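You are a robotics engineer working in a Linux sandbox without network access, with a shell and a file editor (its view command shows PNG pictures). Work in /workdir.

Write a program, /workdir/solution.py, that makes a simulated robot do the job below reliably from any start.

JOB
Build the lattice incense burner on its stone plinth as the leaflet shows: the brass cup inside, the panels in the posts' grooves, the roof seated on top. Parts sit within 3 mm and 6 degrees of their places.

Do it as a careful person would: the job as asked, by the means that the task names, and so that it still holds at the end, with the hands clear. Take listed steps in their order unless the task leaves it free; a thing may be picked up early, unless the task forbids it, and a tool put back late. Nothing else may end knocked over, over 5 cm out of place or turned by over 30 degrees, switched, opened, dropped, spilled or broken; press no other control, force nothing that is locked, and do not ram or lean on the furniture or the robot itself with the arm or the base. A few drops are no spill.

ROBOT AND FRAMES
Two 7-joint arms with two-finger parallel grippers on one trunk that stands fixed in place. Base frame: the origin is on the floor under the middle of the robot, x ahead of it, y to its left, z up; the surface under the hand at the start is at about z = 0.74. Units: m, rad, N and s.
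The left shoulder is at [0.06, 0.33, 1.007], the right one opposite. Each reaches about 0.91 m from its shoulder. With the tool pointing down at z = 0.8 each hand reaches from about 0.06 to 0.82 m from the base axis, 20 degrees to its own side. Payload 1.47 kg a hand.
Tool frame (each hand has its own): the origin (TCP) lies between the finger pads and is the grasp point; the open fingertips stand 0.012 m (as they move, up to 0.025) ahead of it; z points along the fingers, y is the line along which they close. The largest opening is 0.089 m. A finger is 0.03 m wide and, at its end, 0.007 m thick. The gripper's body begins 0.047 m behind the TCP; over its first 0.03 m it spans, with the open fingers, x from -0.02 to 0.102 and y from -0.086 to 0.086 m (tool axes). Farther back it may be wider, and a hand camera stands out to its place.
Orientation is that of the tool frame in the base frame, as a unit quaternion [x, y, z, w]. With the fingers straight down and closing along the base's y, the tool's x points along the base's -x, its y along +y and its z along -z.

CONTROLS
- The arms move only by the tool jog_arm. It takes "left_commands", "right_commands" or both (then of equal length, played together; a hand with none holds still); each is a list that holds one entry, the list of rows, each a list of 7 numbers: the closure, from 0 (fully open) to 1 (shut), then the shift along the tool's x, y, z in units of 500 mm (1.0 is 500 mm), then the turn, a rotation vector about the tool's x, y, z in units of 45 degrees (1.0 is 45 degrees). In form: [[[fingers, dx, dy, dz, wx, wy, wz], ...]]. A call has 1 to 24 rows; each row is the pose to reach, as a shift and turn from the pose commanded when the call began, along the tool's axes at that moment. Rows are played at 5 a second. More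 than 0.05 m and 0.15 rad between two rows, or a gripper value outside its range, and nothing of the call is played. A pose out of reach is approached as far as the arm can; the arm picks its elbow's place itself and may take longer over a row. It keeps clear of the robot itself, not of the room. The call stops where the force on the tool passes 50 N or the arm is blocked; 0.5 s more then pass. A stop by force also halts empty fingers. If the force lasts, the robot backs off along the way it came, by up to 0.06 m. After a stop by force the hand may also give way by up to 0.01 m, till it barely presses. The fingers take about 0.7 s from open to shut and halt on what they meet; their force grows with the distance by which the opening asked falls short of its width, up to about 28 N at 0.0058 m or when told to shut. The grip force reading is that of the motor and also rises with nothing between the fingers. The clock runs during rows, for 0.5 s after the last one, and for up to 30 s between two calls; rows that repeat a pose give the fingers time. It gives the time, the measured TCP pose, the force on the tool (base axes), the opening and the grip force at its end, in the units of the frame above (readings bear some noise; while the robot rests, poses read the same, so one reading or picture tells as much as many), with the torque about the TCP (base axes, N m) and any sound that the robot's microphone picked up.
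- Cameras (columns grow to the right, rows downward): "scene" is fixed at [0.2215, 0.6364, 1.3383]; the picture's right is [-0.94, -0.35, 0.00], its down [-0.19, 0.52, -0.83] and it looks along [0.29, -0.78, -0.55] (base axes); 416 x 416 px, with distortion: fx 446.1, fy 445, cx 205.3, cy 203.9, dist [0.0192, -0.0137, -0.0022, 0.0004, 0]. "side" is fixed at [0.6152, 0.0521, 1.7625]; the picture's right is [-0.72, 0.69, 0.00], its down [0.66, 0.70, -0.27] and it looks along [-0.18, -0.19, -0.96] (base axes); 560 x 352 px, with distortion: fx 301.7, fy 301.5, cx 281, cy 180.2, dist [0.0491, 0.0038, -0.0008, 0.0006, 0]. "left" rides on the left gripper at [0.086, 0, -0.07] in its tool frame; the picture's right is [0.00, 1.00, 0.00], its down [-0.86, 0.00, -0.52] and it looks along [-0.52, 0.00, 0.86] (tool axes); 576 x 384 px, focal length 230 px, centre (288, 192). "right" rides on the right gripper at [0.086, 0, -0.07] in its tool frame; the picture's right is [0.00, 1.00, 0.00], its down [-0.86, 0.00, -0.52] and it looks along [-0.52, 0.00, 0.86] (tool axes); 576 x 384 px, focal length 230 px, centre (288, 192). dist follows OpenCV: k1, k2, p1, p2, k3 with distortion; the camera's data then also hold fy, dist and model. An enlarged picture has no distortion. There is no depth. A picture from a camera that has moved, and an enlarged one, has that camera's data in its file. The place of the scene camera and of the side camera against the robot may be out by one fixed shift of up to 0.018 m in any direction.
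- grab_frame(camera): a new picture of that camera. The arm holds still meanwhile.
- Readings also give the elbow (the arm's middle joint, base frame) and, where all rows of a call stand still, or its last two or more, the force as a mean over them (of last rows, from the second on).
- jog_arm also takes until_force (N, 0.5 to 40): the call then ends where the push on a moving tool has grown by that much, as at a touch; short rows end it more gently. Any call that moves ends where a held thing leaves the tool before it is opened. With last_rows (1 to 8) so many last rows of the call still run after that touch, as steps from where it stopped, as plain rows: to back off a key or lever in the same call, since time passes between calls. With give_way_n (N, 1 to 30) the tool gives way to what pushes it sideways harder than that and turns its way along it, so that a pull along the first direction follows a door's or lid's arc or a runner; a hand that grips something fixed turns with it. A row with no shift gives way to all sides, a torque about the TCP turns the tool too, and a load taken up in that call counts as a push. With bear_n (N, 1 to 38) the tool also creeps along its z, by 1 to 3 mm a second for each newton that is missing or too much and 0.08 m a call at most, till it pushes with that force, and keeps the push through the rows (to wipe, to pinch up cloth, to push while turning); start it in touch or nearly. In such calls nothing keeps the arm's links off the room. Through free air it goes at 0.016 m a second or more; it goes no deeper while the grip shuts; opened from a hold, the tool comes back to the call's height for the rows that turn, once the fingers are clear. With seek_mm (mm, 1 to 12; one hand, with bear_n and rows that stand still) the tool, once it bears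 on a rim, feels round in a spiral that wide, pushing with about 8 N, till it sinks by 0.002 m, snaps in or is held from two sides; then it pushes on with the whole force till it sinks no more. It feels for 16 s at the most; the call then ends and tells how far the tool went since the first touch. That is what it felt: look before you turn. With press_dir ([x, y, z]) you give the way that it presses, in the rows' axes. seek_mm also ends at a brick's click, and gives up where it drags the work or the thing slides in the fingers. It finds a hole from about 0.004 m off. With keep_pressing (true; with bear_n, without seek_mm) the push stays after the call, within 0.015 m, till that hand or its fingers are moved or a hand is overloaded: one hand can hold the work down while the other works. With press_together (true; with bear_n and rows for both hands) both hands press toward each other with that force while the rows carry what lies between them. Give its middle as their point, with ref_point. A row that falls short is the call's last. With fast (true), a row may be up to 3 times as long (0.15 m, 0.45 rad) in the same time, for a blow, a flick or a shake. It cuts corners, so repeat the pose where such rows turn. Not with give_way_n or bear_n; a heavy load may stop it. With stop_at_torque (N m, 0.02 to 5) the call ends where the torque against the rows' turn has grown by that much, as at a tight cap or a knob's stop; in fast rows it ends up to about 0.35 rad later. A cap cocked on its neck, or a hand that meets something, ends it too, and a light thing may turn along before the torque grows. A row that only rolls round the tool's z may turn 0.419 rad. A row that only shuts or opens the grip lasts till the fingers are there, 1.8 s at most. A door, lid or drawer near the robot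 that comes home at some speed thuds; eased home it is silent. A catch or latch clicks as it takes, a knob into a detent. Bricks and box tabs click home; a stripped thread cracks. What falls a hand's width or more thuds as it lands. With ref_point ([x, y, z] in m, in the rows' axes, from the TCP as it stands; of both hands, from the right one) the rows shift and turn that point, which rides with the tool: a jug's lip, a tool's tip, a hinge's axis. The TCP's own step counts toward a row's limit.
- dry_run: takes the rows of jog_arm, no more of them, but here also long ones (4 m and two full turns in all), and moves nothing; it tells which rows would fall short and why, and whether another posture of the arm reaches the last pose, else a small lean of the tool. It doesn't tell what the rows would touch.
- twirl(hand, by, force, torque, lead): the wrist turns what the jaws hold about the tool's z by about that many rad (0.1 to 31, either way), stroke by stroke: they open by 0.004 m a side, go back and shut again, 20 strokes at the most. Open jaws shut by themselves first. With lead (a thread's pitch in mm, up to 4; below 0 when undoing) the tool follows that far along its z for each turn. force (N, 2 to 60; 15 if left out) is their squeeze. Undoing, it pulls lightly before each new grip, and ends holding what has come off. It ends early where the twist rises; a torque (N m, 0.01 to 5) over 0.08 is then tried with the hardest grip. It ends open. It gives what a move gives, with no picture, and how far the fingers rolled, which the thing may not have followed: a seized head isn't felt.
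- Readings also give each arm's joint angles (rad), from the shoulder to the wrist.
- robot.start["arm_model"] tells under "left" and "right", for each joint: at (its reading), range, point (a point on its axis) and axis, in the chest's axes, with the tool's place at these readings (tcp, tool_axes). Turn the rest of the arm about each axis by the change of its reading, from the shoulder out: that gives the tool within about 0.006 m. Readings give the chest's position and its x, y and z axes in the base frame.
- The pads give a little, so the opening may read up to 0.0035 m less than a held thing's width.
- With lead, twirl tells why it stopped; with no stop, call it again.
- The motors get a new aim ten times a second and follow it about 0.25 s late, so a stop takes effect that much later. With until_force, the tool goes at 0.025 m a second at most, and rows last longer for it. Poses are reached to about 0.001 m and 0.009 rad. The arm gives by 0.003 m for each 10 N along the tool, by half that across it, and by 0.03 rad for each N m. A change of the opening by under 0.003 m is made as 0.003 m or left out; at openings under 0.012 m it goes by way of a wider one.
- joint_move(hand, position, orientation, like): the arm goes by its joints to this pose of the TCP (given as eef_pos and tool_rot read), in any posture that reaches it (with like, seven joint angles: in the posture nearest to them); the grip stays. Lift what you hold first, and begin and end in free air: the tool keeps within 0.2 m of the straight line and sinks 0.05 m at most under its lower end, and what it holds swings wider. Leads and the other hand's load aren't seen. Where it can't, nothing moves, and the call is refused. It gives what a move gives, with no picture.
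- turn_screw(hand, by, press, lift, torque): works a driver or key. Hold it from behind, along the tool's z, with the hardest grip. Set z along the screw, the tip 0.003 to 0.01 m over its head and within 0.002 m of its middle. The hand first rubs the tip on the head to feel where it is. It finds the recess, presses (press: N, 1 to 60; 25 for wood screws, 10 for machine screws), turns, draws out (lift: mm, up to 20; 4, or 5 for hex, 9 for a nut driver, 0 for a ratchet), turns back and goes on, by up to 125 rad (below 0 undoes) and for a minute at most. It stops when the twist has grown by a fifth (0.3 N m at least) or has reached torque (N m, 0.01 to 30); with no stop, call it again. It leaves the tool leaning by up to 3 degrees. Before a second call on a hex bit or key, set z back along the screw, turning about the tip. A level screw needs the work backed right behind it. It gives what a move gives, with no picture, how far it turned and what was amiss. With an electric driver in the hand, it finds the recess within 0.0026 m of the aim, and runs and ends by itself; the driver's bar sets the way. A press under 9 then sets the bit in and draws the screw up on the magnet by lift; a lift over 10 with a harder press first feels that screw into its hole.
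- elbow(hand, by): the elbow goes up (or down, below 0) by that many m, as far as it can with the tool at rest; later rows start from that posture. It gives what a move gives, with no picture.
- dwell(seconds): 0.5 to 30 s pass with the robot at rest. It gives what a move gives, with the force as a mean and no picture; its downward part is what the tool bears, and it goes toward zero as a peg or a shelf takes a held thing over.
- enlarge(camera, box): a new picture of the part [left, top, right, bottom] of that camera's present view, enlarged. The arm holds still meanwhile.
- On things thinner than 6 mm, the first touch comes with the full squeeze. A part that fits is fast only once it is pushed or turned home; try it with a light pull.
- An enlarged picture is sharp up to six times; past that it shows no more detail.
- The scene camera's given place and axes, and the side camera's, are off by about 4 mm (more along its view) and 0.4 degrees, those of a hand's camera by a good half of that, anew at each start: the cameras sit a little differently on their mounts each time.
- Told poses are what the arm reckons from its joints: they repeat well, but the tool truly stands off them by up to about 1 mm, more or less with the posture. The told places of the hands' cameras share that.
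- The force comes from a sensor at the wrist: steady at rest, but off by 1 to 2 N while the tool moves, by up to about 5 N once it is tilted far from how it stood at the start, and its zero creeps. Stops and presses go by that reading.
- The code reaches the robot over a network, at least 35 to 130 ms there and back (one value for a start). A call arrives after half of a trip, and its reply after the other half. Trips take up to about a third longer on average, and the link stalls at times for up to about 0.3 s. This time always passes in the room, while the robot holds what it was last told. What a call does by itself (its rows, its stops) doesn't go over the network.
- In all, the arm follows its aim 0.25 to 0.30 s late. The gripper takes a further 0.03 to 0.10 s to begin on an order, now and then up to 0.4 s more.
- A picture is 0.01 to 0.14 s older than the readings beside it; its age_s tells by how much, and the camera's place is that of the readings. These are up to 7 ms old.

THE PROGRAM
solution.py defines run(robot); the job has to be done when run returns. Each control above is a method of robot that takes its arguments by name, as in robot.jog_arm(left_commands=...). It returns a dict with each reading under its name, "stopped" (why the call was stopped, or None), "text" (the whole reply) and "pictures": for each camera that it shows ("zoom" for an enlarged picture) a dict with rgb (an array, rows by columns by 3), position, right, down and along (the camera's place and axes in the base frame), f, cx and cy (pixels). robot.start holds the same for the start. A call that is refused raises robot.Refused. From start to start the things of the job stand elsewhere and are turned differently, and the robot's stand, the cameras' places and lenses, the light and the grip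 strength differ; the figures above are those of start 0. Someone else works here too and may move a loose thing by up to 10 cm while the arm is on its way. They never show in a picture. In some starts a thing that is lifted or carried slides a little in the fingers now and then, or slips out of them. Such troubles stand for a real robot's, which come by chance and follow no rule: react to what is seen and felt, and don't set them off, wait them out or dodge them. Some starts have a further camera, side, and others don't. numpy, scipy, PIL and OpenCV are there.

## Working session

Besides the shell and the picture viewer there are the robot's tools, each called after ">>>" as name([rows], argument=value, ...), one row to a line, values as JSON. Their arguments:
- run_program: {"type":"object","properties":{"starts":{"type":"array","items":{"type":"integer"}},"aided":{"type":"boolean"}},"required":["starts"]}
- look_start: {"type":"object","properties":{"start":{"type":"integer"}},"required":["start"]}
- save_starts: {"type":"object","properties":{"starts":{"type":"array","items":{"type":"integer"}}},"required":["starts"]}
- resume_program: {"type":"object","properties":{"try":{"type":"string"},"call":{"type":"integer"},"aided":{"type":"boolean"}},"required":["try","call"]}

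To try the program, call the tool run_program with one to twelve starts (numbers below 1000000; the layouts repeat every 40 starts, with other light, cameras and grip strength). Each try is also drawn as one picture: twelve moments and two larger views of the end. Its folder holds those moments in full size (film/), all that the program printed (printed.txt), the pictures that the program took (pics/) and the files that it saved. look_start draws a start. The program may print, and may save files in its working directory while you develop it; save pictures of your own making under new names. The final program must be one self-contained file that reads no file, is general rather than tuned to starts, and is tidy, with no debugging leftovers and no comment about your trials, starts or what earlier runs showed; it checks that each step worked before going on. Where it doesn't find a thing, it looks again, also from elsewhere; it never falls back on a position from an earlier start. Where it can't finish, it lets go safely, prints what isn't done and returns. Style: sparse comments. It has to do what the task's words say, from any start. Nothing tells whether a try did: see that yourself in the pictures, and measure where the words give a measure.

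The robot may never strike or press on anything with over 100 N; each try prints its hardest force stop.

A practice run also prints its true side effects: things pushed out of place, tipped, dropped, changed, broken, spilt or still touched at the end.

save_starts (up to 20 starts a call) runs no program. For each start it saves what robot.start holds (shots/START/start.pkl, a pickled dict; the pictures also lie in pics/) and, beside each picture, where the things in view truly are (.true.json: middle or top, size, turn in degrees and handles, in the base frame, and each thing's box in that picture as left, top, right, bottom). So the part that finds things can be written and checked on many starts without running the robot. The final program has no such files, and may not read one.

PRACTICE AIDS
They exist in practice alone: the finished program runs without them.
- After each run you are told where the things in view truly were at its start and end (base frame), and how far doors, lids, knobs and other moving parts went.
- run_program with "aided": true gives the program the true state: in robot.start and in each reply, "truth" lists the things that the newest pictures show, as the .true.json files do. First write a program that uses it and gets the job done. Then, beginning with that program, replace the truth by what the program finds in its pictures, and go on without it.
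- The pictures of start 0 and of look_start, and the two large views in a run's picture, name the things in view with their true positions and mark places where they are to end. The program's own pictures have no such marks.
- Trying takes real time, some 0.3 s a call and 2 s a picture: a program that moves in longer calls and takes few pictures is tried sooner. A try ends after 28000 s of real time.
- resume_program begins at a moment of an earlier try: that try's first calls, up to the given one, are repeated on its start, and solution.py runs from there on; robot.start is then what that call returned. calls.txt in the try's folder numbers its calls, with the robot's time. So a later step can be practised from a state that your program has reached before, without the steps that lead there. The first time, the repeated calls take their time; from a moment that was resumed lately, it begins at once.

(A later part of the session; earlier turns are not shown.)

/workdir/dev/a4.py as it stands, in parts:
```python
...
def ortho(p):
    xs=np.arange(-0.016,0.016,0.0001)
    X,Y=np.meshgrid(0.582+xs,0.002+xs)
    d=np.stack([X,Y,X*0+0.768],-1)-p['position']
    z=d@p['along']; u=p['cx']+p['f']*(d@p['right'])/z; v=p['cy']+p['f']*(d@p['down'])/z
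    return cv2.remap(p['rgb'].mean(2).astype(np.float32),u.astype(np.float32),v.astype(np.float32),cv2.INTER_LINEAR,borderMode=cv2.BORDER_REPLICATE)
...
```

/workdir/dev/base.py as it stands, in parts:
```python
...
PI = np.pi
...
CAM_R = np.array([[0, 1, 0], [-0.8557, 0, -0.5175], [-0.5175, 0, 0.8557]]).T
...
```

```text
start 26: the program ran to its end; ended at 70 s after 54 calls; force stops 0; side effects: none; picture: runs/009_start26/film.png
truly, at the start (base frame, m): brass ash cup middle [0.572, -0.076, 0.752], turned 33.0 degrees; grooved post middle [0.75, 0.338, 0.797], turned -90.0 degrees; grooved post middle [0.75, 0.273, 0.797], turned 0.0 degrees; grooved post middle [0.75, 0.208, 0.797], turned -90.0 degrees; grooved post middle [0.75, 0.143, 0.797], turned -180.0 degrees; lattice panel middle [0.614, -0.156, 0.787], turned -2.0 degrees; lattice panel middle [0.612, -0.2, 0.787], turned -2.0 degrees; lattice panel middle [0.611, -0.244, 0.787], turned -2.0 degrees; lattice panel middle [0.609, -0.288, 0.787], turned -2.0 degrees; stepped roof middle [0.582, 0.238, 0.769], turned 126.0 degrees; panel holder middle [0.611, -0.222, 0.753], turned -92.0 degrees; post holder middle [0.75, 0.24, 0.75], turned -90.0 degrees; stone plinth middle [0.69, 0.01, 0.754], turned -90.0 degrees
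truly, at the end (base frame, m): brass ash cup middle [0.572, -0.076, 0.752], turned 33.0 degrees; grooved post middle [0.75, 0.338, 0.797], turned -90.0 degrees; grooved post middle [0.75, 0.273, 0.797], turned 0.0 degrees; grooved post middle [0.75, 0.208, 0.797], turned -90.0 degrees; grooved post middle [0.75, 0.143, 0.797], turned -180.0 degrees; lattice panel middle [0.614, -0.156, 0.787], turned -2.0 degrees; lattice panel middle [0.612, -0.2, 0.787], turned -2.0 degrees; lattice panel middle [0.611, -0.244, 0.787], turned -2.0 degrees; lattice panel middle [0.609, -0.288, 0.787], turned -2.0 degrees; stepped roof middle [0.582, 0.238, 0.769], turned 126.0 degrees; black thumb nut middle [0.56, 0.61, 0.752], turned -90.0 degrees; brass collar middle [0.56, 0.7, 0.744], turned -90.0 degrees; panel holder middle [0.611, -0.222, 0.753], turned -92.0 degrees; swivel cover middle [0.65, 0.63, 0.746], turned -87.0 degrees
 -0.086  1.093  0.3  ] f [-0.1 -0.5  0.4] 0.0887
survey right None err mm [0.  0.3 0.3] mrad [-3.7807  1.6578 -2.3895] q [ 1.009  0.23  -0.506  1.599  0.009  1.169  0.524] f [0.2 0.  0.2] 0.0887
calib 0.431 left None err mm [ 0.3154 -0.6189  0.1212] mrad [-0.7628 -0.7498 -1.0396] q [ 0.757  0.353 -0.272  2.086  0.307  0.223 -0.23 ] f [-0.2 -0.2 -0.3] 0.0887
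calib 0.586 left None err mm [ 0.498   0.6565 -0.3147] mrad [-2.1761  1.9848  2.3713] q [ 1.058  0.792 -0.675  1.281  0.272  1.087  0.991] f [0.3 0.5 0.2] 0.0887
calib 0.586 left None err mm [-0.2393 -0.2419 -0.6147] mrad [ 1.6515 -0.2034 -0.999 ] q [ 0.394  0.688 -0.113  1.285  0.337  1.096 -1.304] f [-0.4  0.1  0.3] 0.0887
calib 0.559 left None err mm [0.2175 0.0403 0.2911] mrad [-0.9249 -0.5165  1.3481] q [ 0.768  0.604 -0.396  1.464  0.265  1.025 -0.15 ] f [-0.1 -0.1  0.3] 0.0887
calib 0.422 left None err mm [-0.9568 -1.1791 -0.2108] mrad [-3.8383 -2.7422 -2.1102] q [ 0.941  0.    -0.469  2.14   0.002  0.6    0.   ] f [-0.6 -0.5 -0.3] 0.0887
calib 0.471 left None err mm [ 0.0331 -0.7583  0.227 ] mrad [ 3.8058 -3.489  -4.2842] q [ 1.127  0.485 -0.588  1.918 -0.115  0.412  0.77 ] f [ 0.  -0.1 -0.4] 0.0887
calib 0.471 left None err mm [-0.1338 -0.543   0.427 ] mrad [-1.7637  2.1843 -4.2143] q [ 0.066  0.433  0.319  1.908  0.386  0.443 -0.96 ] f [-0.3 -0.3  0. ] 0.0887
calib 0.440 right None err mm [ 0.8355 -1.5189  0.2212] mrad [-3.4435  5.6782 -5.52  ] q [ 1.028  0.426 -0.531  2.021  0.586  0.293 -0.422] f [ 0.3 -0.5  0.3] 0.0887
calib 0.595 right None err mm [ 0.3187 -0.2126  0.4853] mrad [ 1.1412 -0.6976  1.6865] q [ 0.522  0.745 -0.283  1.206  0.464  1.154 -1.356] f [-0.6 -0.7  0. ] 0.0887
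calib 0.595 right None err mm [-0.2863 -0.3239  0.1853] mrad [ 0.8524 -0.9804 -6.201 ] q [ 1.14   0.881 -0.826  1.213  0.424  1.14   0.927] f [-0.5 -0.1 -0.3] 0.0887
calib 0.568 right None err mm [0.1811 0.466  0.2911] mrad [2.5678 3.6163 3.0398] q [ 0.902  0.684 -0.576  1.395  0.41   1.08  -0.227] f [-0.3 -0.1  0.1] 0.0887
calib 0.430 right None err mm [-0.7656  0.4329  0.4892] mrad [ 3.0566 -4.5421  4.5859] q [ 1.225  0.037 -0.737  2.107  0.047  0.604 -0.037] f [ 0.  -0.2  0. ] 0.0887
calib 0.480 right None err mm [ 0.0117 -0.5864  1.427 ] mrad [ 2.6071  0.4263 -2.495 ] q [ 0.768  0.485 -0.445  1.82   0.89   0.621 -1.257] f [-0.1  0.   0.4] 0.0887
calib 0.480 right None err mm [ 0.6701 -0.3329  1.027 ] mrad [-0.9624 -5.481   0.741 ] q [ 1.517  0.752 -1.025  1.852  0.607  0.503  0.281] f [-0.6  0.2 -0.1] 0.0887

start 30: the program ran to its end; ended at 65 s after 48 calls; force stops 0; side effects: none; picture: runs/009_start30/film.png
truly, at the start (base frame, m): brass ash cup middle [0.495, -0.037, 0.752], turned 146.0 degrees; grooved post middle [0.722, 0.496, 0.797], turned -84.0 degrees; grooved post middle [0.729, 0.431, 0.797], turned 6.0 degrees; grooved post middle [0.736, 0.366, 0.797], turned -84.0 degrees; grooved post middle [0.742, 0.302, 0.797], turned -174.0 degrees; lattice panel middle [0.598, 0.011, 0.787], turned -4.0 degrees; lattice panel middle [0.595, -0.033, 0.787], turned -4.0 degrees; lattice panel middle [0.592, -0.077, 0.787], turned -4.0 degrees; lattice panel middle [0.589, -0.121, 0.787], turned -4.0 degrees; stepped roof middle [0.596, 0.542, 0.769], turned -180.0 degrees; panel holder middle [0.593, -0.055, 0.753], turned -94.0 degrees; black thumb nut middle [0.56, 0.76, 0.752], turned -90.0 degrees
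truly, at the end (base frame, m): brass ash cup middle [0.495, -0.037, 0.752], turned 146.0 degrees; grooved post middle [0.722, 0.496, 0.797], turned -84.0 degrees; grooved post middle [0.729, 0.431, 0.797], turned 6.0 degrees; grooved post middle [0.736, 0.366, 0.797], turned -84.0 degrees; grooved post middle [0.742, 0.302, 0.797], turned -174.0 degrees; lattice panel middle [0.598, 0.011, 0.787], turned -4.0 degrees; lattice panel middle [0.595, -0.033, 0.787], turned -4.0 degrees; lattice panel middle [0.592, -0.077, 0.787], turned -4.0 degrees; lattice panel middle [0.589, -0.121, 0.787], turned -4.0 degrees; stepped roof middle [0.596, 0.542, 0.769], turned -180.0 degrees
y left None err mm [ 0.3 -0.2 -0.2] mrad [ 1.9898 -2.3221  0.1996] q [ 0.508  0.129 -0.009  1.698 -0.106  1.138  0.538] f [-0.2  0.5 -0.2] 0.0887
survey right None err mm [-1.  -0.6  0.1] mrad [ 0.1997 -0.3323 -1.99  ] q [-0.028 -0.082 -0.079  1.951  0.017  1.073 -0.112] f [0.1 0.3 0.5] 0.0887
survey right None err mm [ 0.  -1.3  0.2] mrad [0.     1.6578 0.    ] q [ 0.129 -0.037  0.122  1.899 -0.051  1.086  0.272] f [0.  0.4 0.2] 0.0887
survey right None err mm [ 0.2 -0.1 -0.2] mrad [0.     1.6578 0.    ] q [ 0.323  0.211  0.274  1.599 -0.182  1.178  0.642] f [ 0.2 -0.1  0.5] 0.0887
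calib 0.377 left None err mm [ 0.9201 -0.6451  0.0212] mrad [-0.0603  0.7578  4.8058] q [ 0.534  0.201 -0.251  2.302  0.192  0.15  -0.14 ] f [ 0.5 -0.1  0.2] 0.0887
calib 0.534 left None err mm [ 0.3291 -0.4514  0.1853] mrad [-4.0722 -1.0797  3.5199] q [ 0.916  0.56  -0.614  1.611  0.11   0.948  1.075] f [0.  0.2 0.4] 0.0887
calib 0.534 left None err mm [ 0.1137 -0.0791  0.4853] mrad [-0.7149 -3.1077 -0.5044] q [ 0.213  0.483 -0.136  1.606  0.354  0.983 -1.358] f [ 0.   0.1 -0.1] 0.0887
calib 0.506 left None err mm [-0.3738  0.0977  0.2911] mrad [ 2.5986 -3.2843  2.5999] q [ 0.56   0.4   -0.339  1.758  0.161  0.908 -0.101] f [0.1 0.  0.1] 0.0887
calib 0.373 left None err mm [-0.1923 -0.3751  0.1892] mrad [-2.3483 -2.0003  1.0753] q [ 0.62  -0.187 -0.347  2.327 -0.113  0.59   0.084] f [0.1 0.2 0. ] 0.0887
calib 0.418 left None err mm [ 0.4156 -0.2667 -0.273 ] mrad [ 0.1014 -2.6436 -0.6628] q [ 0.682  0.276 -0.318  2.122 -0.545  0.396  1.096] f [-0.5  0.   0.3] 0.0887
calib 0.418 left None err mm [ 0.0645 -1.8502  0.427 ] mrad [ 0.7319 -1.7621 -4.2875] q [-0.393  0.304  0.564  2.133  0.38   0.367 -0.981] f [-0.8 -0.5 -0.5] 0.0887
calib 0.522 right None err mm [-0.2374  0.6709 -0.0788] mrad [ 0.0495  0.3213 -3.1217] q [ 0.501  0.609  0.182  1.67  -0.236  0.379  0.162] f [0.4 0.  0.6] 0.0887
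skip right 1.0 0.25 0.6742810826650685
skip right -1.0 0.25 0.6742810826650684
skip right 0 0.1 0.6480146451507398
calib 0.507 right None err mm [-0.6566  0.1893 -0.0108] mrad [ 0.2117 -2.182  -2.2858] q [ 0.426  0.305  0.264  1.758 -0.127  0.689  0.086] f [0.1 0.5 0.8] 0.0887
calib 0.561 right None err mm [-0.3684 -0.0379  0.527 ] mrad [ 1.7749 -2.1473  2.0353] q [ 0.199  0.754  0.468  1.461 -0.016  0.576 -0.665] f [0.3 0.1 0.2] 0.0887
calib 0.561 right None err mm [-0.0244 -0.4231 -0.273 ] mrad [3.9207 1.5999 1.1516] q [ 0.99   0.721 -0.29   1.456 -0.185  0.586  0.78 ] f [0.4 0.9 0.4] 0.0887

start 33: the program ran to its end; ended at 76 s after 54 calls; force stops 0; side effects: none; picture: runs/009_start33/film.png
truly, at the start (base frame, m): brass ash cup middle [0.525, 0.095, 0.752], turned -17.0 degrees; grooved post middle [0.6, 0.287, 0.797], turned -93.0 degrees; grooved post middle [0.597, 0.222, 0.797], turned -3.0 degrees; grooved post middle [0.594, 0.157, 0.797], turned -93.0 degrees; grooved post middle [0.591, 0.092, 0.797], turned 177.0 degrees; lattice panel middle [0.437, -0.201, 0.787], turned 20.0 degrees; lattice panel middle [0.452, -0.242, 0.787], turned 20.0 degrees; lattice panel middle [0.467, -0.283, 0.787], turned 20.0 degrees; lattice panel middle [0.482, -0.325, 0.787], turned 20.0 degrees; stepped roof middle [0.401, 0.184, 0.769], turned -162.0 degrees; brass collar middle [0.41, 0.65, 0.744], turned -90.0 degrees; swivel cover middle [0.5, 0.58, 0.746], turned -87.0 degrees; black thumb nut middle [0.41, 0.56, 0.752], turned -90.0 degrees; bottom tier middle [0.55, 0.78, 0.793], turned -90.0 degrees; panel holder middle [0.46, -0.263, 0.753], turned -70.0 degrees; dark tier middle [0.6, 0.58, 0.751], turned -93.0 degrees
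truly, at the end (base frame, m): brass ash cup middle [0.525, 0.095, 0.752], turned -17.0 degrees; grooved post middle [0.6, 0.287, 0.797], turned -93.0 degrees; grooved post middle [0.597, 0.222, 0.797], turned -3.0 degrees; grooved post middle [0.594, 0.157, 0.797], turned -93.0 degrees; grooved post middle [0.591, 0.092, 0.797], turned 177.0 degrees; lattice panel middle [0.437, -0.201, 0.787], turned 20.0 degrees; lattice panel middle [0.452, -0.242, 0.787], turned 20.0 degrees; lattice panel middle [0.467, -0.283, 0.787], turned 20.0 degrees; lattice panel middle [0.482, -0.325, 0.787], turned 20.0 degrees; stepped roof middle [0.401, 0.184, 0.769], turned -162.0 degrees; black thumb nut middle [0.41, 0.56, 0.752], turned -90.0 degrees; swivel cover middle [0.5, 0.58, 0.746], turned -87.0 degrees; panel holder middle [0.46, -0.263, 0.753], turned -70.0 degrees; brass collar middle [0.41, 0.65, 0.744], turned -90.0 degrees; dark tier middle [0.6, 0.58, 0.751], turned -93.0 degrees; post holder middle [0.595, 0.19, 0.75], turned -93.0 degrees
6 -0.3323 -1.7903] q [ 0.62  -0.044 -0.36   1.904 -0.073  1.086  0.286] f [0.  0.3 0.3] 0.089
survey right None err mm [-0.6 -0.5  0.2] mrad [-0.     -0.3323  0.    ] q [ 0.744  0.201 -0.201  1.609 -0.07   1.164  0.571] f [0.1 0.5 0.5] 0.089
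calib 0.331 left None err mm [ 1.111  -0.3502 -0.2788] mrad [-1.2994 -3.3458 -0.9002] q [ 0.311  0.07   0.326  2.478 -0.126  0.096  0.096] f [0.  0.  0.1] 0.089
calib 0.490 left None err mm [0.9165 0.1752 0.3853] mrad [ 3.3773 -1.9021  3.5612] q [ 0.651  0.342  0.201  1.82  -0.38   0.927  1.403] f [ 0.1 -0.2  0. ] 0.089
calib 0.490 left None err mm [-0.3781  0.2661 -0.7147] mrad [-4.136  -3.7401 -1.9687] q [-0.012  0.379  0.557  1.843  0.044  0.869 -1.183] f [ 0.2 -0.4  0. ] 0.089
calib 0.462 left None err mm [-0.1277 -0.4058  0.2911] mrad [ 3.4751 -2.5775  2.6542] q [ 0.3    0.255  0.384  1.962 -0.134  0.848  0.098] f [0.1 0.  0. ] 0.089
calib 0.333 left None err mm [-0.6406  0.0479 -0.1108] mrad [-1.4306  0.3055 -2.5604] q [ 0.295 -0.36   0.351  2.473  0.22   0.614 -0.164] f [ 0.3 -0.3  0.1] 0.089
calib 0.373 left None err mm [ 0.2338 -1.1139  0.027 ] mrad [-1.3896  3.3376  1.2502] q [ 0.045  0.195  0.75   2.246 -0.939  0.51   1.388] f [0.1 0.1 0. ] 0.089
calib 0.373 left None err mm [-0.2316 -0.8149  0.027 ] mrad [ 2.8113 -3.9594  0.2326] q [-0.806  0.55   1.307  2.299 -0.555  0.349 -0.309] f [0.  0.  0.1] 0.089
calib 0.287 right None err mm [ 0.1828 -0.9771  0.5212] mrad [-2.4967  4.3107  1.5316] q [ 0.935 -0.079 -0.424  2.635 -0.164  0.082  0.12 ] f [0.6 0.5 1.1] 0.089
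calib 0.448 right None err mm [-0.1923 -0.6467 -0.2147] mrad [-1.9285  4.6012  2.2507] q [ 1.042  0.262 -0.733  2.     0.518  0.925 -1.524] f [0.8 0.1 0.2] 0.089
calib 0.448 right None err mm [ 0.2007 -0.7732  0.5853] mrad [ 0.4923 -1.3717 -2.9877] q [ 1.745  0.387 -1.103  2.026  0.155  0.833  1.054] f [0.  0.6 0.3] 0.089
calib 0.419 right None err mm [ 0.6448 -0.2458  0.7911] mrad [-1.4027  1.9737 -0.092 ] q [ 1.428  0.159 -0.909  2.14   0.175  0.812 -0.127] f [0.4 0.1 0.1] 0.089
calib 0.296 right None err mm [0.3614 0.635  0.1892] mrad [-1.3056  2.4011 -0.0293] q [ 1.25  -0.63  -0.656  2.574 -0.597  0.757  0.447] f [0.6 0.5 1.1] 0.089
calib 0.330 right None err mm [-0.1919  0.1694  0.327 ] mrad [0.6548 1.4654 0.5985] q [ 1.955 -0.504 -1.625  2.463 -0.496  0.314 -0.368] f [0.9 0.1 1.1] 0.089
calib 0.330 right None err mm [0.1912 0.4801 0.027 ] mrad [ 1.3549 -5.454   0.1892] q [ 1.627  0.01  -0.962  2.433 -0.796  0.393  1.323] f [0.6 0.7 0.6] 0.089

start 36: the program ran to its end; ended at 72 s after 54 calls; force stops 0; side effects: none; picture: runs/009_start36/film.png
truly, at the start (base frame, m): brass ash cup middle [0.507, -0.115, 0.752], turned -2.0 degrees; grooved post middle [0.711, 0.42, 0.797], turned -95.0 degrees; grooved post middle [0.706, 0.356, 0.797], turned -5.0 degrees; grooved post middle [0.7, 0.291, 0.797], turned -95.0 degrees; grooved post middle [0.695, 0.226, 0.797], turned 175.0 degrees; lattice panel middle [0.656, -0.016, 0.787], turned 16.0 degrees; lattice panel middle [0.669, -0.059, 0.787], turned 16.0 degrees; lattice panel middle [0.681, -0.101, 0.787], turned 16.0 degrees; lattice panel middle [0.693, -0.143, 0.787], turned 16.0 degrees; stepped roof middle [0.568, 0.334, 0.769], turned -52.0 degrees; black thumb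 nut middle [0.51, 0.71, 0.752], turned -90.0 degrees; panel holder middle [0.675, -0.08, 0.753], turned -74.0 degrees; brass collar middle [0.51, 0.8, 0.744], turned -90.0 degrees; swivel cover middle [0.6, 0.73, 0.746], turned -87.0 degrees
truly, at the end (base frame, m): brass ash cup middle [0.507, -0.115, 0.752], turned -2.0 degrees; grooved post middle [0.711, 0.42, 0.797], turned -95.0 degrees; grooved post middle [0.706, 0.356, 0.797], turned -5.0 degrees; grooved post middle [0.7, 0.291, 0.797], turned -95.0 degrees; grooved post middle [0.695, 0.226, 0.797], turned 175.0 degrees; lattice panel middle [0.656, -0.016, 0.787], turned 16.0 degrees; lattice panel middle [0.669, -0.059, 0.787], turned 16.0 degrees; lattice panel middle [0.681, -0.101, 0.787], turned 16.0 degrees; lattice panel middle [0.693, -0.143, 0.787], turned 16.0 degrees; stepped roof middle [0.568, 0.334, 0.769], turned -52.0 degrees; black thumb nut middle [0.51, 0.71, 0.752], turned -90.0 degrees; post holder middle [0.703, 0.323, 0.75], turned -95.0 degrees
0.377  1.899 -0.08   1.087  0.297] f [ 0.1 -0.3  0.1] 0.0888
survey right None err mm [-0.2 -1.5 -0.6] mrad [-1.7905  1.6578 -2.1899] q [ 0.836  0.208 -0.307  1.607 -0.045  1.166  0.555] f [0. 0. 0.] 0.0888
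calib 0.345 left None err mm [-0.3272 -1.9414  0.3212] mrad [-0.7831 -3.6295 -2.9324] q [ 0.169  0.106  0.183  2.428 -0.099  0.108  0.079] f [ 0.  -0.1  0.5] 0.0888
calib 0.504 left None err mm [-0.3186 -1.414   0.2853] mrad [-5.6274  3.0907  1.885 ] q [ 0.525  0.379  0.007  1.759 -0.286  0.925  1.335] f [ 0.1 -0.1  0.1] 0.0888
calib 0.504 left None err mm [-0.7177 -1.5481  0.1853] mrad [ 0.6738 -0.8525  0.2816] q [-0.138  0.4    0.384  1.772  0.103  0.897 -1.213] f [ 0.2 -0.1  0. ] 0.0888
calib 0.475 left None err mm [-0.2155 -0.401   0.4911] mrad [1.9492 0.0305 2.3908] q [ 0.175  0.284  0.206  1.902 -0.079  0.862  0.056] f [ 0.4 -0.1 -0.1] 0.0888
calib 0.345 left None err mm [-1.4613 -0.0078 -0.3108] mrad [-2.7584 -0.6652  0.9016] q [ 0.161 -0.295  0.197  2.435  0.106  0.597 -0.077] f [-0.1  0.5 -0.2] 0.0888
calib 0.387 left None err mm [-0.7274 -1.2981 -0.773 ] mrad [ 1.2832 -0.0755 -4.9583] q [ 0.068  0.197  0.422  2.211 -0.867  0.473  1.33 ] f [-0.1 -0.1 -0.4] 0.0888
calib 0.387 left None err mm [-0.3208 -1.5078  1.027 ] mrad [-0.0819 -3.2796 -2.2252] q [-0.942  0.438  1.175  2.269 -0.236  0.312 -0.539] f [ 0.3 -0.3  0.2] 0.0888
calib 0.452 right None err mm [-0.5515 -0.6219 -0.4788] mrad [-2.2106  2.6491 -2.2737] q [ 0.913  0.41  -0.258  1.997  0.302  0.26  -0.218] f [0.6 0.2 0.3] 0.0888
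calib 0.606 right None err mm [-0.1698 -0.9243 -0.4147] mrad [1.0581 2.7983 1.9842] q [ 0.49   0.78   0.012  1.126  0.243  1.145 -1.244] f [0.5 0.1 0. ] 0.0888
calib 0.606 right None err mm [-0.557  -0.1547 -0.7147] mrad [-0.5926 -0.3684  0.4383] q [ 1.108  0.84  -0.531  1.133  0.182  1.133  1.04 ] f [0.2 0.  0.1] 0.0888
calib 0.580 right None err mm [-0.8293 -0.1843 -0.3089] mrad [1.5567 1.2389 5.3679] q [ 0.852  0.667 -0.29   1.34   0.208  1.063 -0.117] f [-0.1  0.3  0. ] 0.0888
calib 0.441 right None err mm [-0.6079 -0.206  -0.2108] mrad [0.4497 0.8078 3.0616] q [ 0.986  0.073 -0.344  2.054  0.049  0.62  -0.037] f [-0.1 -0.2 -0.2] 0.0888
calib 0.492 right None err mm [-0.0353 -0.2499  0.027 ] mrad [-3.1718 -0.6838  0.7548] q [ 0.616  0.482 -0.089  1.791  0.641  0.541 -1.103] f [-0.4  0.5  0.1] 0.0888
calib 0.492 right None err mm [ 0.1331 -0.331  -0.373 ] mrad [-0.2181  5.6481  3.9191] q [ 1.487  0.654 -0.819  1.817  0.318  0.464  0.468] f [0.2 0.  0. ] 0.0888
```

```bash
cd /workdir
python3 - <<'E'
import sys; sys.path.insert(0,'dev')
from base import *
ims=[]
for s in [1,13,30]:
    D=pickle.load(open(f'runs/009_start{s}/data.pkl','rb'))
    ims.append(np.hstack([D['survey'][i]['rgb'] for i in (0,2,4)]))
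cv2.imwrite('pics/m.png',cv2.resize(np.vstack(ims)[:,:,::-1],None,fx=.8,fy=.8,interpolation=cv2.INTER_AREA))
print(D['survey'][0]['truth'].__class__)
E
```

```text
<class 'list'>
```

View /workdir/pics/m.png

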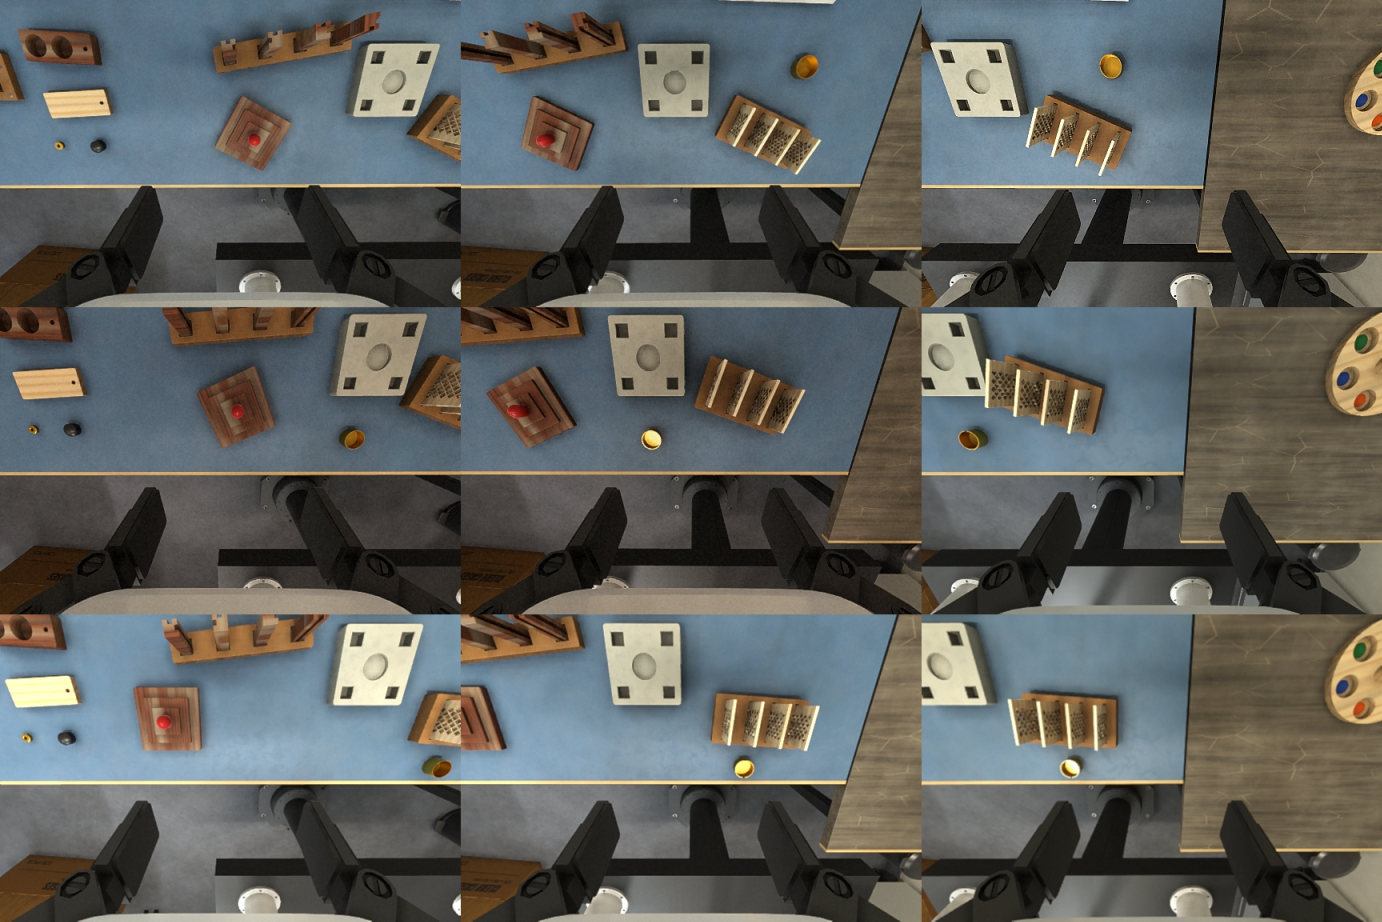

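```bash
cd /workdir; cat > dev/vis0.py <<'E'
import numpy as np, cv2, pickle
from scipy.spatial.transform import Rotation as Rot
from scipy.optimize import least_squares
np.set_printoptions(precision=3, suppress=True, linewidth=200)
def rv(w): return Rot.from_rotvec(w).as_matrix()
class View:
    def __init__(s, pic):
        s.pic=pic
        s.img = cv2.GaussianBlur(pic['rgb'].astype(np.float32), (0, 0), 0.8)
        s.p0 = np.array(pic['position']); s.A0 = Rot.from_matrix(np.array([pic['right'], pic['down'], pic['along']]).T).as_matrix()
        s.f, s.c = pic['f'], np.array([pic['cx'], pic['cy']])
        s.mount(np.zeros(6))
    def mount(s, m):
        s.p = s.p0 + s.A0 @ m[:3]; s.A = s.A0 @ rv(m[3:])
    def project(s, P):
        d = (P - s.p) @ s.A
        return s.c + s.f * d[..., :2] / d[..., 2:]
    def edges(s, P, T, reach):
        uv = s.project(P); t = s.project(P + 1e-4 * T) - uv
        t /= np.linalg.norm(t, axis=1, keepdims=True) + 1e-12
        n = t[:, ::-1] * [1, -1]
        k = np.arange(-reach - 1, reach + 1.01, 0.5)
        g = uv[:, None, None] + k[None, :, None, None] * n[:, None, None] + np.arange(-2, 3)[None, None, :, None] * t[:, None, None]
        g = g.reshape(len(P), -1, 2).astype(np.float32)
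        prof = cv2.remap(s.img, g[..., 0], g[..., 1], cv2.INTER_CUBIC, borderMode=cv2.BORDER_REPLICATE).reshape(len(P), len(k), 5, 3).mean(2)
        G = np.linalg.norm(prof[:, 2:] - prof[:, :-2], axis=2); k = k[1:-1]
        i = np.clip(G.argmax(1), 1, len(k) - 2); r = np.arange(len(P))
        a, b, c = G[r, i - 1], G[r, i], G[r, i + 1]
        ok = (b >= a) & (b >= c) & (b > 3) & (uv > reach + 3).all(1) & (uv < np.array(s.img.shape[1::-1]) - reach - 3).all(1)
        off = k[i] + 0.25 * (a - c) / np.minimum(a - 2 * b + c, -1e-6)
        return uv + off[:, None] * n, n, ok
def square(cx, cy, a, z, trim, n):
    u = np.linspace(-a + trim, a - trim, n)
    P, T = [], []
    for d in ((1, 0), (0, 1), (-1, 0), (0, -1)):
        d = np.array(d); t = np.array([-d[1], d[0]])
        P.append(np.c_[[cx, cy] + d * a + u[:, None] * t, np.full(n, z)]); T.append(np.tile([*t, 0], (n, 1)))
    return np.vstack(P), np.vstack(T).astype(float)
def plinth(s=0.042, a=0.0105, b=0.064, dz=-0.001):
    L = [square(i * s, j * s, a, dz, 0.002, 8) for i in (-1, 1) for j in (-1, 1)] + [square(0, 0, b, -0.0005, 0.008, 20)]
    return np.vstack([l[0] for l in L]), np.vstack([l[1] for l in L])
E
cat > dev/c1.py <<'E'
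import sys; sys.path.insert(0,'dev')
from vis0 import *
res={}
for s in [0,1,3,5,8,13,16,21,26,30,33,36]:
    D=pickle.load(open(f'runs/009_start{s}/data.pkl','rb'))
    C=np.array([t['centre'] for p in D['survey'] for t in p['truth'] if t['name']=='stone plinth'][0]); C[2]=0.768
    for side in ('left','right'):
        V=[View(p) for p in D['calib'] if p['side']==side]
        x=np.r_[np.zeros(6),C,0,0,0,0.042,0.0105,0.064]
        def world(x):
            P,T=plinth(*x[12:15]); R=rv(x[9:12]); return P@R.T+x[6:9],T@R.T
        for reach in (12,8,4,2,2):
            P,T=world(x); E=[]
            for v in V: v.mount(x[:6]); E.append(v.edges(P,T,reach))
            def f(x):
                P,T=world(x); r=[]
                for v,(e,n,ok) in zip(V,E):
                    v.mount(x[:6]); r.append(((v.project(P)-e)*n).sum(1)[ok])
                return np.r_[np.concatenate(r),(x[12:15]-[.042,.0105,.064])*(1e5 if reach>4 else 1)]
            x=least_squares(f,x,loss='cauchy',f_scale=reach/4,x_scale=1e-3).x
        r=f(x)
        print(s,side[0],len(V),'t',x[:3]*1e3,'w',x[3:6]*1e3,'C',(x[6:9]-C)*1e3,x[9:12]*1e3,'dims',x[12:]*1e3,'mad %.2f'%np.median(abs(r)))
        res[s,side]=x
pickle.dump(res,open('dev/cal.pkl','wb'))
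E
python3 dev/c1.py | sed 's/  */ /g'
```

```text
0 l 7 t [ 1.53 -1.51 -4.158] w [ 0.395 -10.188 7.592] C [ 0.187 0.339 -0.262] [ 5.336 -5.34 -9.898] dims [41.964 10.378 63.923] mad 0.19
0 r 7 t [-1.396 -0.804 1.509] w [ 4.26 5.862 -4.823] C [-0.931 0.662 -0.191] [-2.472 -1.444 7.837] dims [42.025 10.353 64.074] mad 0.22
1 l 7 t [ 0.31 0.157 -1.828] w [-0.765 0.31 4.395] C [-0.693 0.569 -0.59 ] [ 3.181 0.87 -4.41 ] dims [42.002 10.377 64.004] mad 0.19
1 r 7 t [1.248 0.333 5.018] w [ 5.774 -6.757 3.576] C [-0.541 0.252 -0.163] [ 5.917 -1.877 -7.234] dims [42.022 10.408 63.974] mad 0.18
3 l 7 t [-0.337 -0.884 0.403] w [ 1.453 1.219 -6.456] C [-0.478 0.097 -1.206] [-1.242 2.797 2.338] dims [41.968 10.379 63.951] mad 0.13
3 r 7 t [-2.435 0.362 -1.498] w [ 2.043 3.963 -7.345] C [-0.104 0.39 -0.532] [-3.878 -1.556 9.268] dims [41.996 10.384 63.985] mad 0.18
5 l 7 t [-1.941 0.156 0.869] w [ 3.768 8.417 -11.478] C [ 0.249 0.011 -0.557] [-7.121 1.392 11.886] dims [41.916 10.356 63.872] mad 0.18
5 r 7 t [ 2.826 1.589 -4.66 ] w [-2.601 -3.851 7.042] C [-0.643 0.33 -0.433] [ 2.305 0.718 -5.963] dims [42.007 10.358 64.069] mad 0.23
8 l 7 t [-0.723 1.973 -0.472] w [ 4.932 11.526 -9.927] C [ 0.458 -0.461 0.959] [-8.161 0.211 12.72 ] dims [41.89 10.335 63.879] mad 0.27
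8 r 5 t [ 1.737 1.749 -0.166] w [-3.38 4.269 -0.893] C [-0.008 0.017 -1.245] [-3.745 0.119 4.99 ] dims [42.046 10.408 64.064] mad 0.19
13 l 7 t [-3.669 2.221 -4.424] w [-3.836 9.957 -9.173] C [0.518 1.118 0.543] [-7.076 5.885 14.718] dims [42.105 10.424 64.156] mad 0.34
13 r 4 t [-1.795 2.381 -3.267] w [ 6.815 15.037 -7.793] C [-0.661 0.952 8.406] [ -1.943 -13.616 9.632] dims [41.437 10.235 63.142] mad 0.20
16 l 7 t [0.168 1.228 1.881] w [ 2.418 5.858 -4.521] C [ 0.835 -0.061 -0.815] [-5.564 -3.883 5.671] dims [41.941 10.363 63.928] mad 0.17
16 r 4 t [ -3.328 0.341 -21.043] w [ -0.688 23.527 -22.747] C [-0.057 -0.573 19.743] [-17.674 -10.978 23.448] dims [41.455 10.273 63.16 ] mad 0.17
21 l 7 t [-1.472 -3.058 1.792] w [-4.576 0.641 1.154] C [ 0.21 0.251 -2.381] [1.325 5.355 1.467] dims [42.119 10.385 64.244] mad 0.31
21 r 7 t [1.059 0.104 2.514] w [-0.858 6.393 -1.99 ] C [-0.002 0.051 0.246] [-1.6 -3.009 4.239] dims [41.888 10.343 63.825] mad 0.14
26 l 7 t [-0.084 -1.371 -4.519] w [-1.729 7.124 1.821] C [ 0.08 0.091 -0.599] [-2.761 3.58 2.985] dims [42.178 10.404 64.288] mad 0.17
26 r 7 t [0.971 0.671 2.864] w [-4.293 -1.501 -4.532] C [0.553 0.393 0.025] [-0.484 -1.015 5.387] dims [41.948 10.37 63.899] mad 0.18
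30 l 7 t [ 2.944 -0.054 1.423] w [ 1.707 -5.951 2.556] C [ 0.479 0.36 -0.901] [ 4.195 -2.008 -8.152] dims [41.947 10.362 63.941] mad 0.20
30 r 4 t [0.414 0.424 1.858] w [-0.22 5.676 -4.142] C [-1.202 0.987 0.188] [-3.229 -2.145 6.131] dims [41.991 10.369 64.053] mad 0.11
33 l 7 t [ 0.74 -1.388 -1.325] w [ 1.348 3.783 -0.673] C [ 0.092 0.114 -1.396] [-1.761 3.516 2.249] dims [42.095 10.399 64.156] mad 0.17
33 r 7 t [ 1.871 -2.088 -1.736] w [ 2.589 6.499 -6.396] C [-0.547 -0.888 -0.702] [-7.493 -0.31 9.253] dims [42.129 10.4 64.211] mad 0.24
36 l 7 t [2.239 2.538 1.793] w [-2.903 -3.972 -5.992] C [-0.372 0.041 -1.147] [1.244 3.628 4.537] dims [42. 10.388 64.003] mad 0.22
36 r 7 t [-0.648 -0.33 -0.029] w [-0.247 -0.389 0.783] C [0.313 1.736 0.729] [ 2.494 -1.342 0.548] dims [41.921 10.348 63.944] mad 0.25
```

```bash
cd /workdir; python3 - <<'E'
import sys; sys.path.insert(0,'dev')
from base import *
D=pickle.load(open(f'runs/009_start30/data.pkl','rb'))
c=D['calib'][0]
g=lambda i:(255*(i/255.)**0.6).astype(np.uint8)
cv2.imwrite('pics/m.png',np.hstack([g(c['full']['rgb']),g(c['tips'][0]['rgb'])])[:,:,::-1])
print({k:c['tips'][0][k] for k in('f','cx','cy')})
E
```

```text
{'f': 1003.4, 'cx': 741.8, 'cy': -165.8}
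```

View /workdir/pics/m.png

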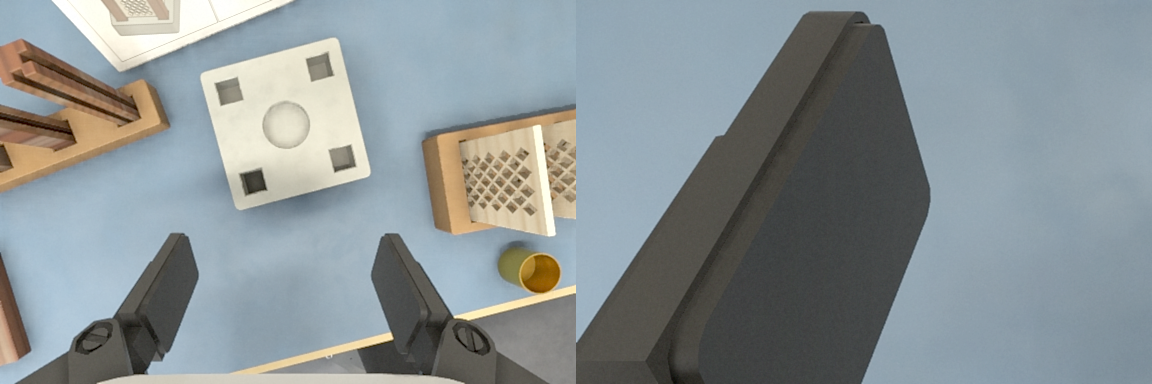

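```bash
cd /workdir; cat > dev/c2.py <<'E'
import sys; sys.path.insert(0,'dev')
from vis0 import *
CAM_P = np.array([0.086, 0, -0.07]); CAM_R = Rot.from_matrix(np.array([[0, 1, 0], [-0.8557, 0, -0.5175], [-0.5175, 0, 0.8557]]).T).as_matrix()
S=[0,1,3,5,8,13,16,21,26,30,33,36]
cal=pickle.load(open('dev/cal.pkl','rb'))
def line(a,b,n):
    a,b=np.array(a),np.array(b); return a+np.linspace(0,1,n)[:,None]*(b-a),np.tile((b-a)/np.linalg.norm(b-a),(n,1))
def finger(m,sg):
    z1,x1,y3,y4,z5,x3,y1=m*1e-3
    L=[line([-.010,y1,z1],[.010,y1,z1],20),line([-x1,y1,-.018],[-x1,y1,.006],20),line([x3,y3,-.003],[x3,y3,.008],14),line([x3,y4,-.02],[x3,y4,-.009],14),line([x3,.0475,z5],[x3,.050,z5],5)]
    return np.vstack([l[0] for l in L])*[1,sg,1],np.vstack([l[1] for l in L])*[1,sg,1]
def toolview(p):
    v=View(p); v.p0,v.A0=CAM_P,CAM_R; v.mount(np.zeros(6)); return v
if __name__=='__main__':
    D=pickle.load(open(f'runs/009_start30/data.pkl','rb')); c=D['calib'][0]
    v=toolview(c['tips'][0]); v.mount(cal[30,'left'][:6])
    def back(u,w,ax,val):
        d=v.A@[(u-v.c[0])/v.f,(w-v.c[1])/v.f,1]; return (v.p+d*(val-v.p[ax])/d[ax])*1e3
    for n,u,w in [('tipedge',314,50),('tipedge',348,165),('far',350,222),('far',288,380)]: print(n,back(u,w,1,-.0444))
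    for n,u,w in [('outer',222,22),('outer',150,134),('outer2',136,140),('outer2',5,345),('tip',240,11),('tip',275,11)]: print(n,back(u,w,0,.015))
    print(v.A0, (c['R'].T@np.array([c['right'],c['down'],c['along']]).T), c['R'].T@(c['position']-c['tcp']))
E
python3 dev/c2.py
```

```text
tipedge [  8.964 -44.4    12.62 ]
tipedge [ -9.121 -44.4    12.468]
far [-15.358 -44.4     9.354]
far [-15.597 -44.4    -9.61 ]
outer [ 15.    -51.798  10.367]
outer [ 15.    -51.606  -4.726]
outer2 [ 15.    -52.519  -5.429]
outer2 [ 15.    -52.042 -24.925]
tip [ 15.    -50.663  12.08 ]
tip [ 15.    -46.957  12.071]
[[ 0.    -0.856 -0.517]
 [ 1.     0.     0.   ]
 [ 0.    -0.517  0.856]] [[-0.002 -0.856 -0.518]
 [ 1.    -0.002 -0.   ]
 [-0.001 -0.518  0.856]] [ 0.085  0.    -0.07 ]
```

```bash
cd /workdir; cat > dev/c3.py <<'E'
import sys; sys.path.insert(0,'dev')
from c2 import *
import c2
DD={s:pickle.load(open(f'runs/009_start{s}/data.pkl','rb')) for s in S}
al=[c for s in S for c in DD[s]['calib']+DD[s]['survey']]
for side in('left','right'):
    a=[c for c in al if c['side']==side]
    print(np.mean([c['R'].T@(c['position']-c['tcp']) for c in a],0)*1e3,np.std([c['R'].T@(c['position']-c['tcp']) for c in a],0)*1e3,Rot.from_matrix([CAM_R.T@c['R'].T@np.array([c['right'],c['down'],c['along']]).T for c in a]).as_rotvec().mean(0)*1e3)
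keys=[(s,side) for s in S for side in('left','right')]
V={k:[toolview(t) for c in DD[k[0]]['calib'] if c['side']==k[1] and 'tips' in c for t in c['tips']] for k in keys}
m=np.array([12.5,15.3,51.7,52.2,12.1,15,44.4]); X={k:np.zeros(6) for k in keys}
def resid(k,x,m,E):
    r=[]
    for v,sg,(e,n,ok) in zip(V[k],(-1,1),E):
        v.mount(x*1e-3); r.append(((v.project(finger(m,sg)[0])-e)*n).sum(1)[ok])
    return np.r_[np.concatenate(r),x*[.1,.1,.1,.05,.05,.05]*.5]
for it,reach in enumerate((50,25,10,5,3,3,3)):
    E={}
    for k in keys:
        E[k]=[]
        for v,sg in zip(V[k],(-1,1)):
            v.mount(X[k]*1e-3); E[k].append(v.edges(*finger(m,sg),reach))
        X[k]=least_squares(lambda x:resid(k,x,m,E[k]),X[k],loss='cauchy',f_scale=reach/6).x
    if it>=2:
        f=lambda y:np.concatenate([resid(k,y[5+6*i:11+6*i],np.r_[y[:5],m[5:]],E[k]) for i,k in enumerate(keys)])
        y=least_squares(f,np.r_[m[:5],np.concatenate([X[k] for k in keys])],loss='cauchy',f_scale=reach/6,max_nfev=6).x
        m[:5]=y[:5]
        for i,k in enumerate(keys): X[k]=y[5+6*i:11+6*i]
    print(reach,m)
for k in keys:
    r=resid(k,X[k],m,E[k]); print(k,X[k].round(2),(X[k]-cal[k][:6]*1e3).round(1),len(r),'mad %.2f'%np.median(abs(r)))
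A=np.array([X[k] for k in keys]);print(A.mean(0),A.std(0))
pickle.dump((m,X),open('dev/fing.pkl','wb'))
E
time python3 dev/c3.py | sed 's/  */ /g'
```

```text
[ 85.555 0.07 -69.822] [0.358 0.556 0.362] [ 0.133 -0.205 0.196]
[ 85.674 -0.101 -70.306] [0.256 0.371 0.318] [ 0.511 -0.377 -0.184]
50 [12.5 15.3 51.7 52.2 12.1 15. 44.4]
25 [12.5 15.3 51.7 52.2 12.1 15. 44.4]
10 [12.547 15.247 51.661 52.262 11.502 15. 44.4 ]
5 [12.284 14.288 52.324 53.235 12.551 15. 44.4 ]
3 [11.746 14.078 52.449 53.367 12.227 15. 44.4 ]
3 [11.98 13.939 52.549 53.467 12.611 15. 44.4 ]
3 [11.246 14.056 52.463 53.382 11.745 15. 44.4 ]
(0, 'left') [-0.32 0.45 -4.63 18.5 0.25 0.37] [-1.8 2. -0.5 18.1 10.4 -7.2] 140 mad 0.29
(0, 'right') [-0.52 -1.2 1.64 7.42 -2.18 2.67] [ 0.9 -0.4 0.1 3.2 -8. 7.5] 133 mad 0.19
(1, 'left') [-0.46 0.44 -1.65 5.42 4.24 2.54] [-0.8 0.3 0.2 6.2 3.9 -1.9] 135 mad 0.11
(1, 'right') [ 0.54 -1.75 4.52 -1.82 -1.05 -2.48] [-0.7 -2.1 -0.5 -7.6 5.7 -6.1] 133 mad 0.10
(3, 'left') [-0.19 -0.53 -0.37 7.49 0.79 -6.5 ] [ 0.2 0.4 -0.8 6. -0.4 -0. ] 137 mad 0.10
(3, 'right') [-0.58 0.44 -2.2 8.05 -9.5 -0.62] [ 1.9 0.1 -0.7 6. -13.5 6.7] 140 mad 0.20
(5, 'left') [-0.69 -0.12 -0.43 4.76 -2. 1.23] [ 1.2 -0.3 -1.3 1. -10.4 12.7] 137 mad 0.15
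(5, 'right') [ 1.13 1.07 -5.27 2.19 8.3 -0.12] [-1.7 -0.5 -0.6 4.8 12.2 -7.2] 135 mad 0.21
(8, 'left') [ 0.18 0.97 -0.22 -0.14 5.12 -0.7 ] [ 0.9 -1. 0.2 -5.1 -6.4 9.2] 131 mad 0.15
(8, 'right') [ 1. 1.74 -0.44 -2.27 6.54 0.26] [-0.7 -0. -0.3 1.1 2.3 1.2] 133 mad 0.25
(13, 'left') [-0.88 2.55 -2.09 -2.1 -8.44 -0.04] [ 2.8 0.3 2.3 1.7 -18.4 9.1] 136 mad 0.21
(13, 'right') [ 0.45 0.03 1.69 -5.91 2.8 -1.64] [ 2.2 -2.4 5. -12.7 -12.2 6.2] 128 mad 0.16
(16, 'left') [ 0.23 0.38 0.77 -2.22 5.82 -2.46] [ 0.1 -0.8 -1.1 -4.6 -0. 2.1] 130 mad 0.11
(16, 'right') [ 0.36 1.51 -4.23 12.91 1.7 -1.63] [ 3.7 1.2 16.8 13.6 -21.8 21.1] 131 mad 0.16
(21, 'left') [-1.02 -1.64 1.43 2.22 -5.29 4.57] [ 0.5 1.4 -0.4 6.8 -5.9 3.4] 133 mad 0.23
(21, 'right') [ 0.88 -0.53 2.45 -3.73 7.44 0.78] [-0.2 -0.6 -0.1 -2.9 1. 2.8] 137 mad 0.22
(26, 'left') [ 0.2 0.33 -3.79 15.83 6.64 1.94] [ 0.3 1.7 0.7 17.6 -0.5 0.1] 140 mad 0.16
(26, 'right') [ 0.57 0.24 3.27 -9.17 0.21 -0.95] [-0.4 -0.4 0.4 -4.9 1.7 3.6] 128 mad 0.19
(30, 'left') [ 0.36 -0.03 0.92 2.05 8.91 -3.42] [-2.6 0. -0.5 0.3 14.9 -6. ] 138 mad 0.17
(30, 'right') [ 0.68 -0.34 2.75 -4.44 4.96 0.93] [ 0.3 -0.8 0.9 -4.2 -0.7 5.1] 137 mad 0.27
(33, 'left') [ 0.45 -0.28 -1.8 12.4 6.36 -1.45] [-0.3 1.1 -0.5 11.1 2.6 -0.8] 137 mad 0.19
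(33, 'right') [ 1.43 -1.62 -1.2 17.04 8.9 -2.41] [-0.4 0.5 0.5 14.5 2.4 4. ] 132 mad 0.25
(36, 'left') [ 0.58 1.53 2.17 -11.78 5.07 -5.67] [-1.7 -1. 0.4 -8.9 9. 0.3] 130 mad 0.16
(36, 'right') [-0.04 -0.1 0.19 1.69 -2.23 1.4 ] [ 0.6 0.2 0.2 1.9 -1.8 0.6] 137 mad 0.10
[ 0.181 0.148 -0.272 3.099 2.223 -0.558] [0.638 1.065 2.544 7.977 5.146 2.493]
real	0m22.189s
user	0m26.633s
sys	0m0.272s
```

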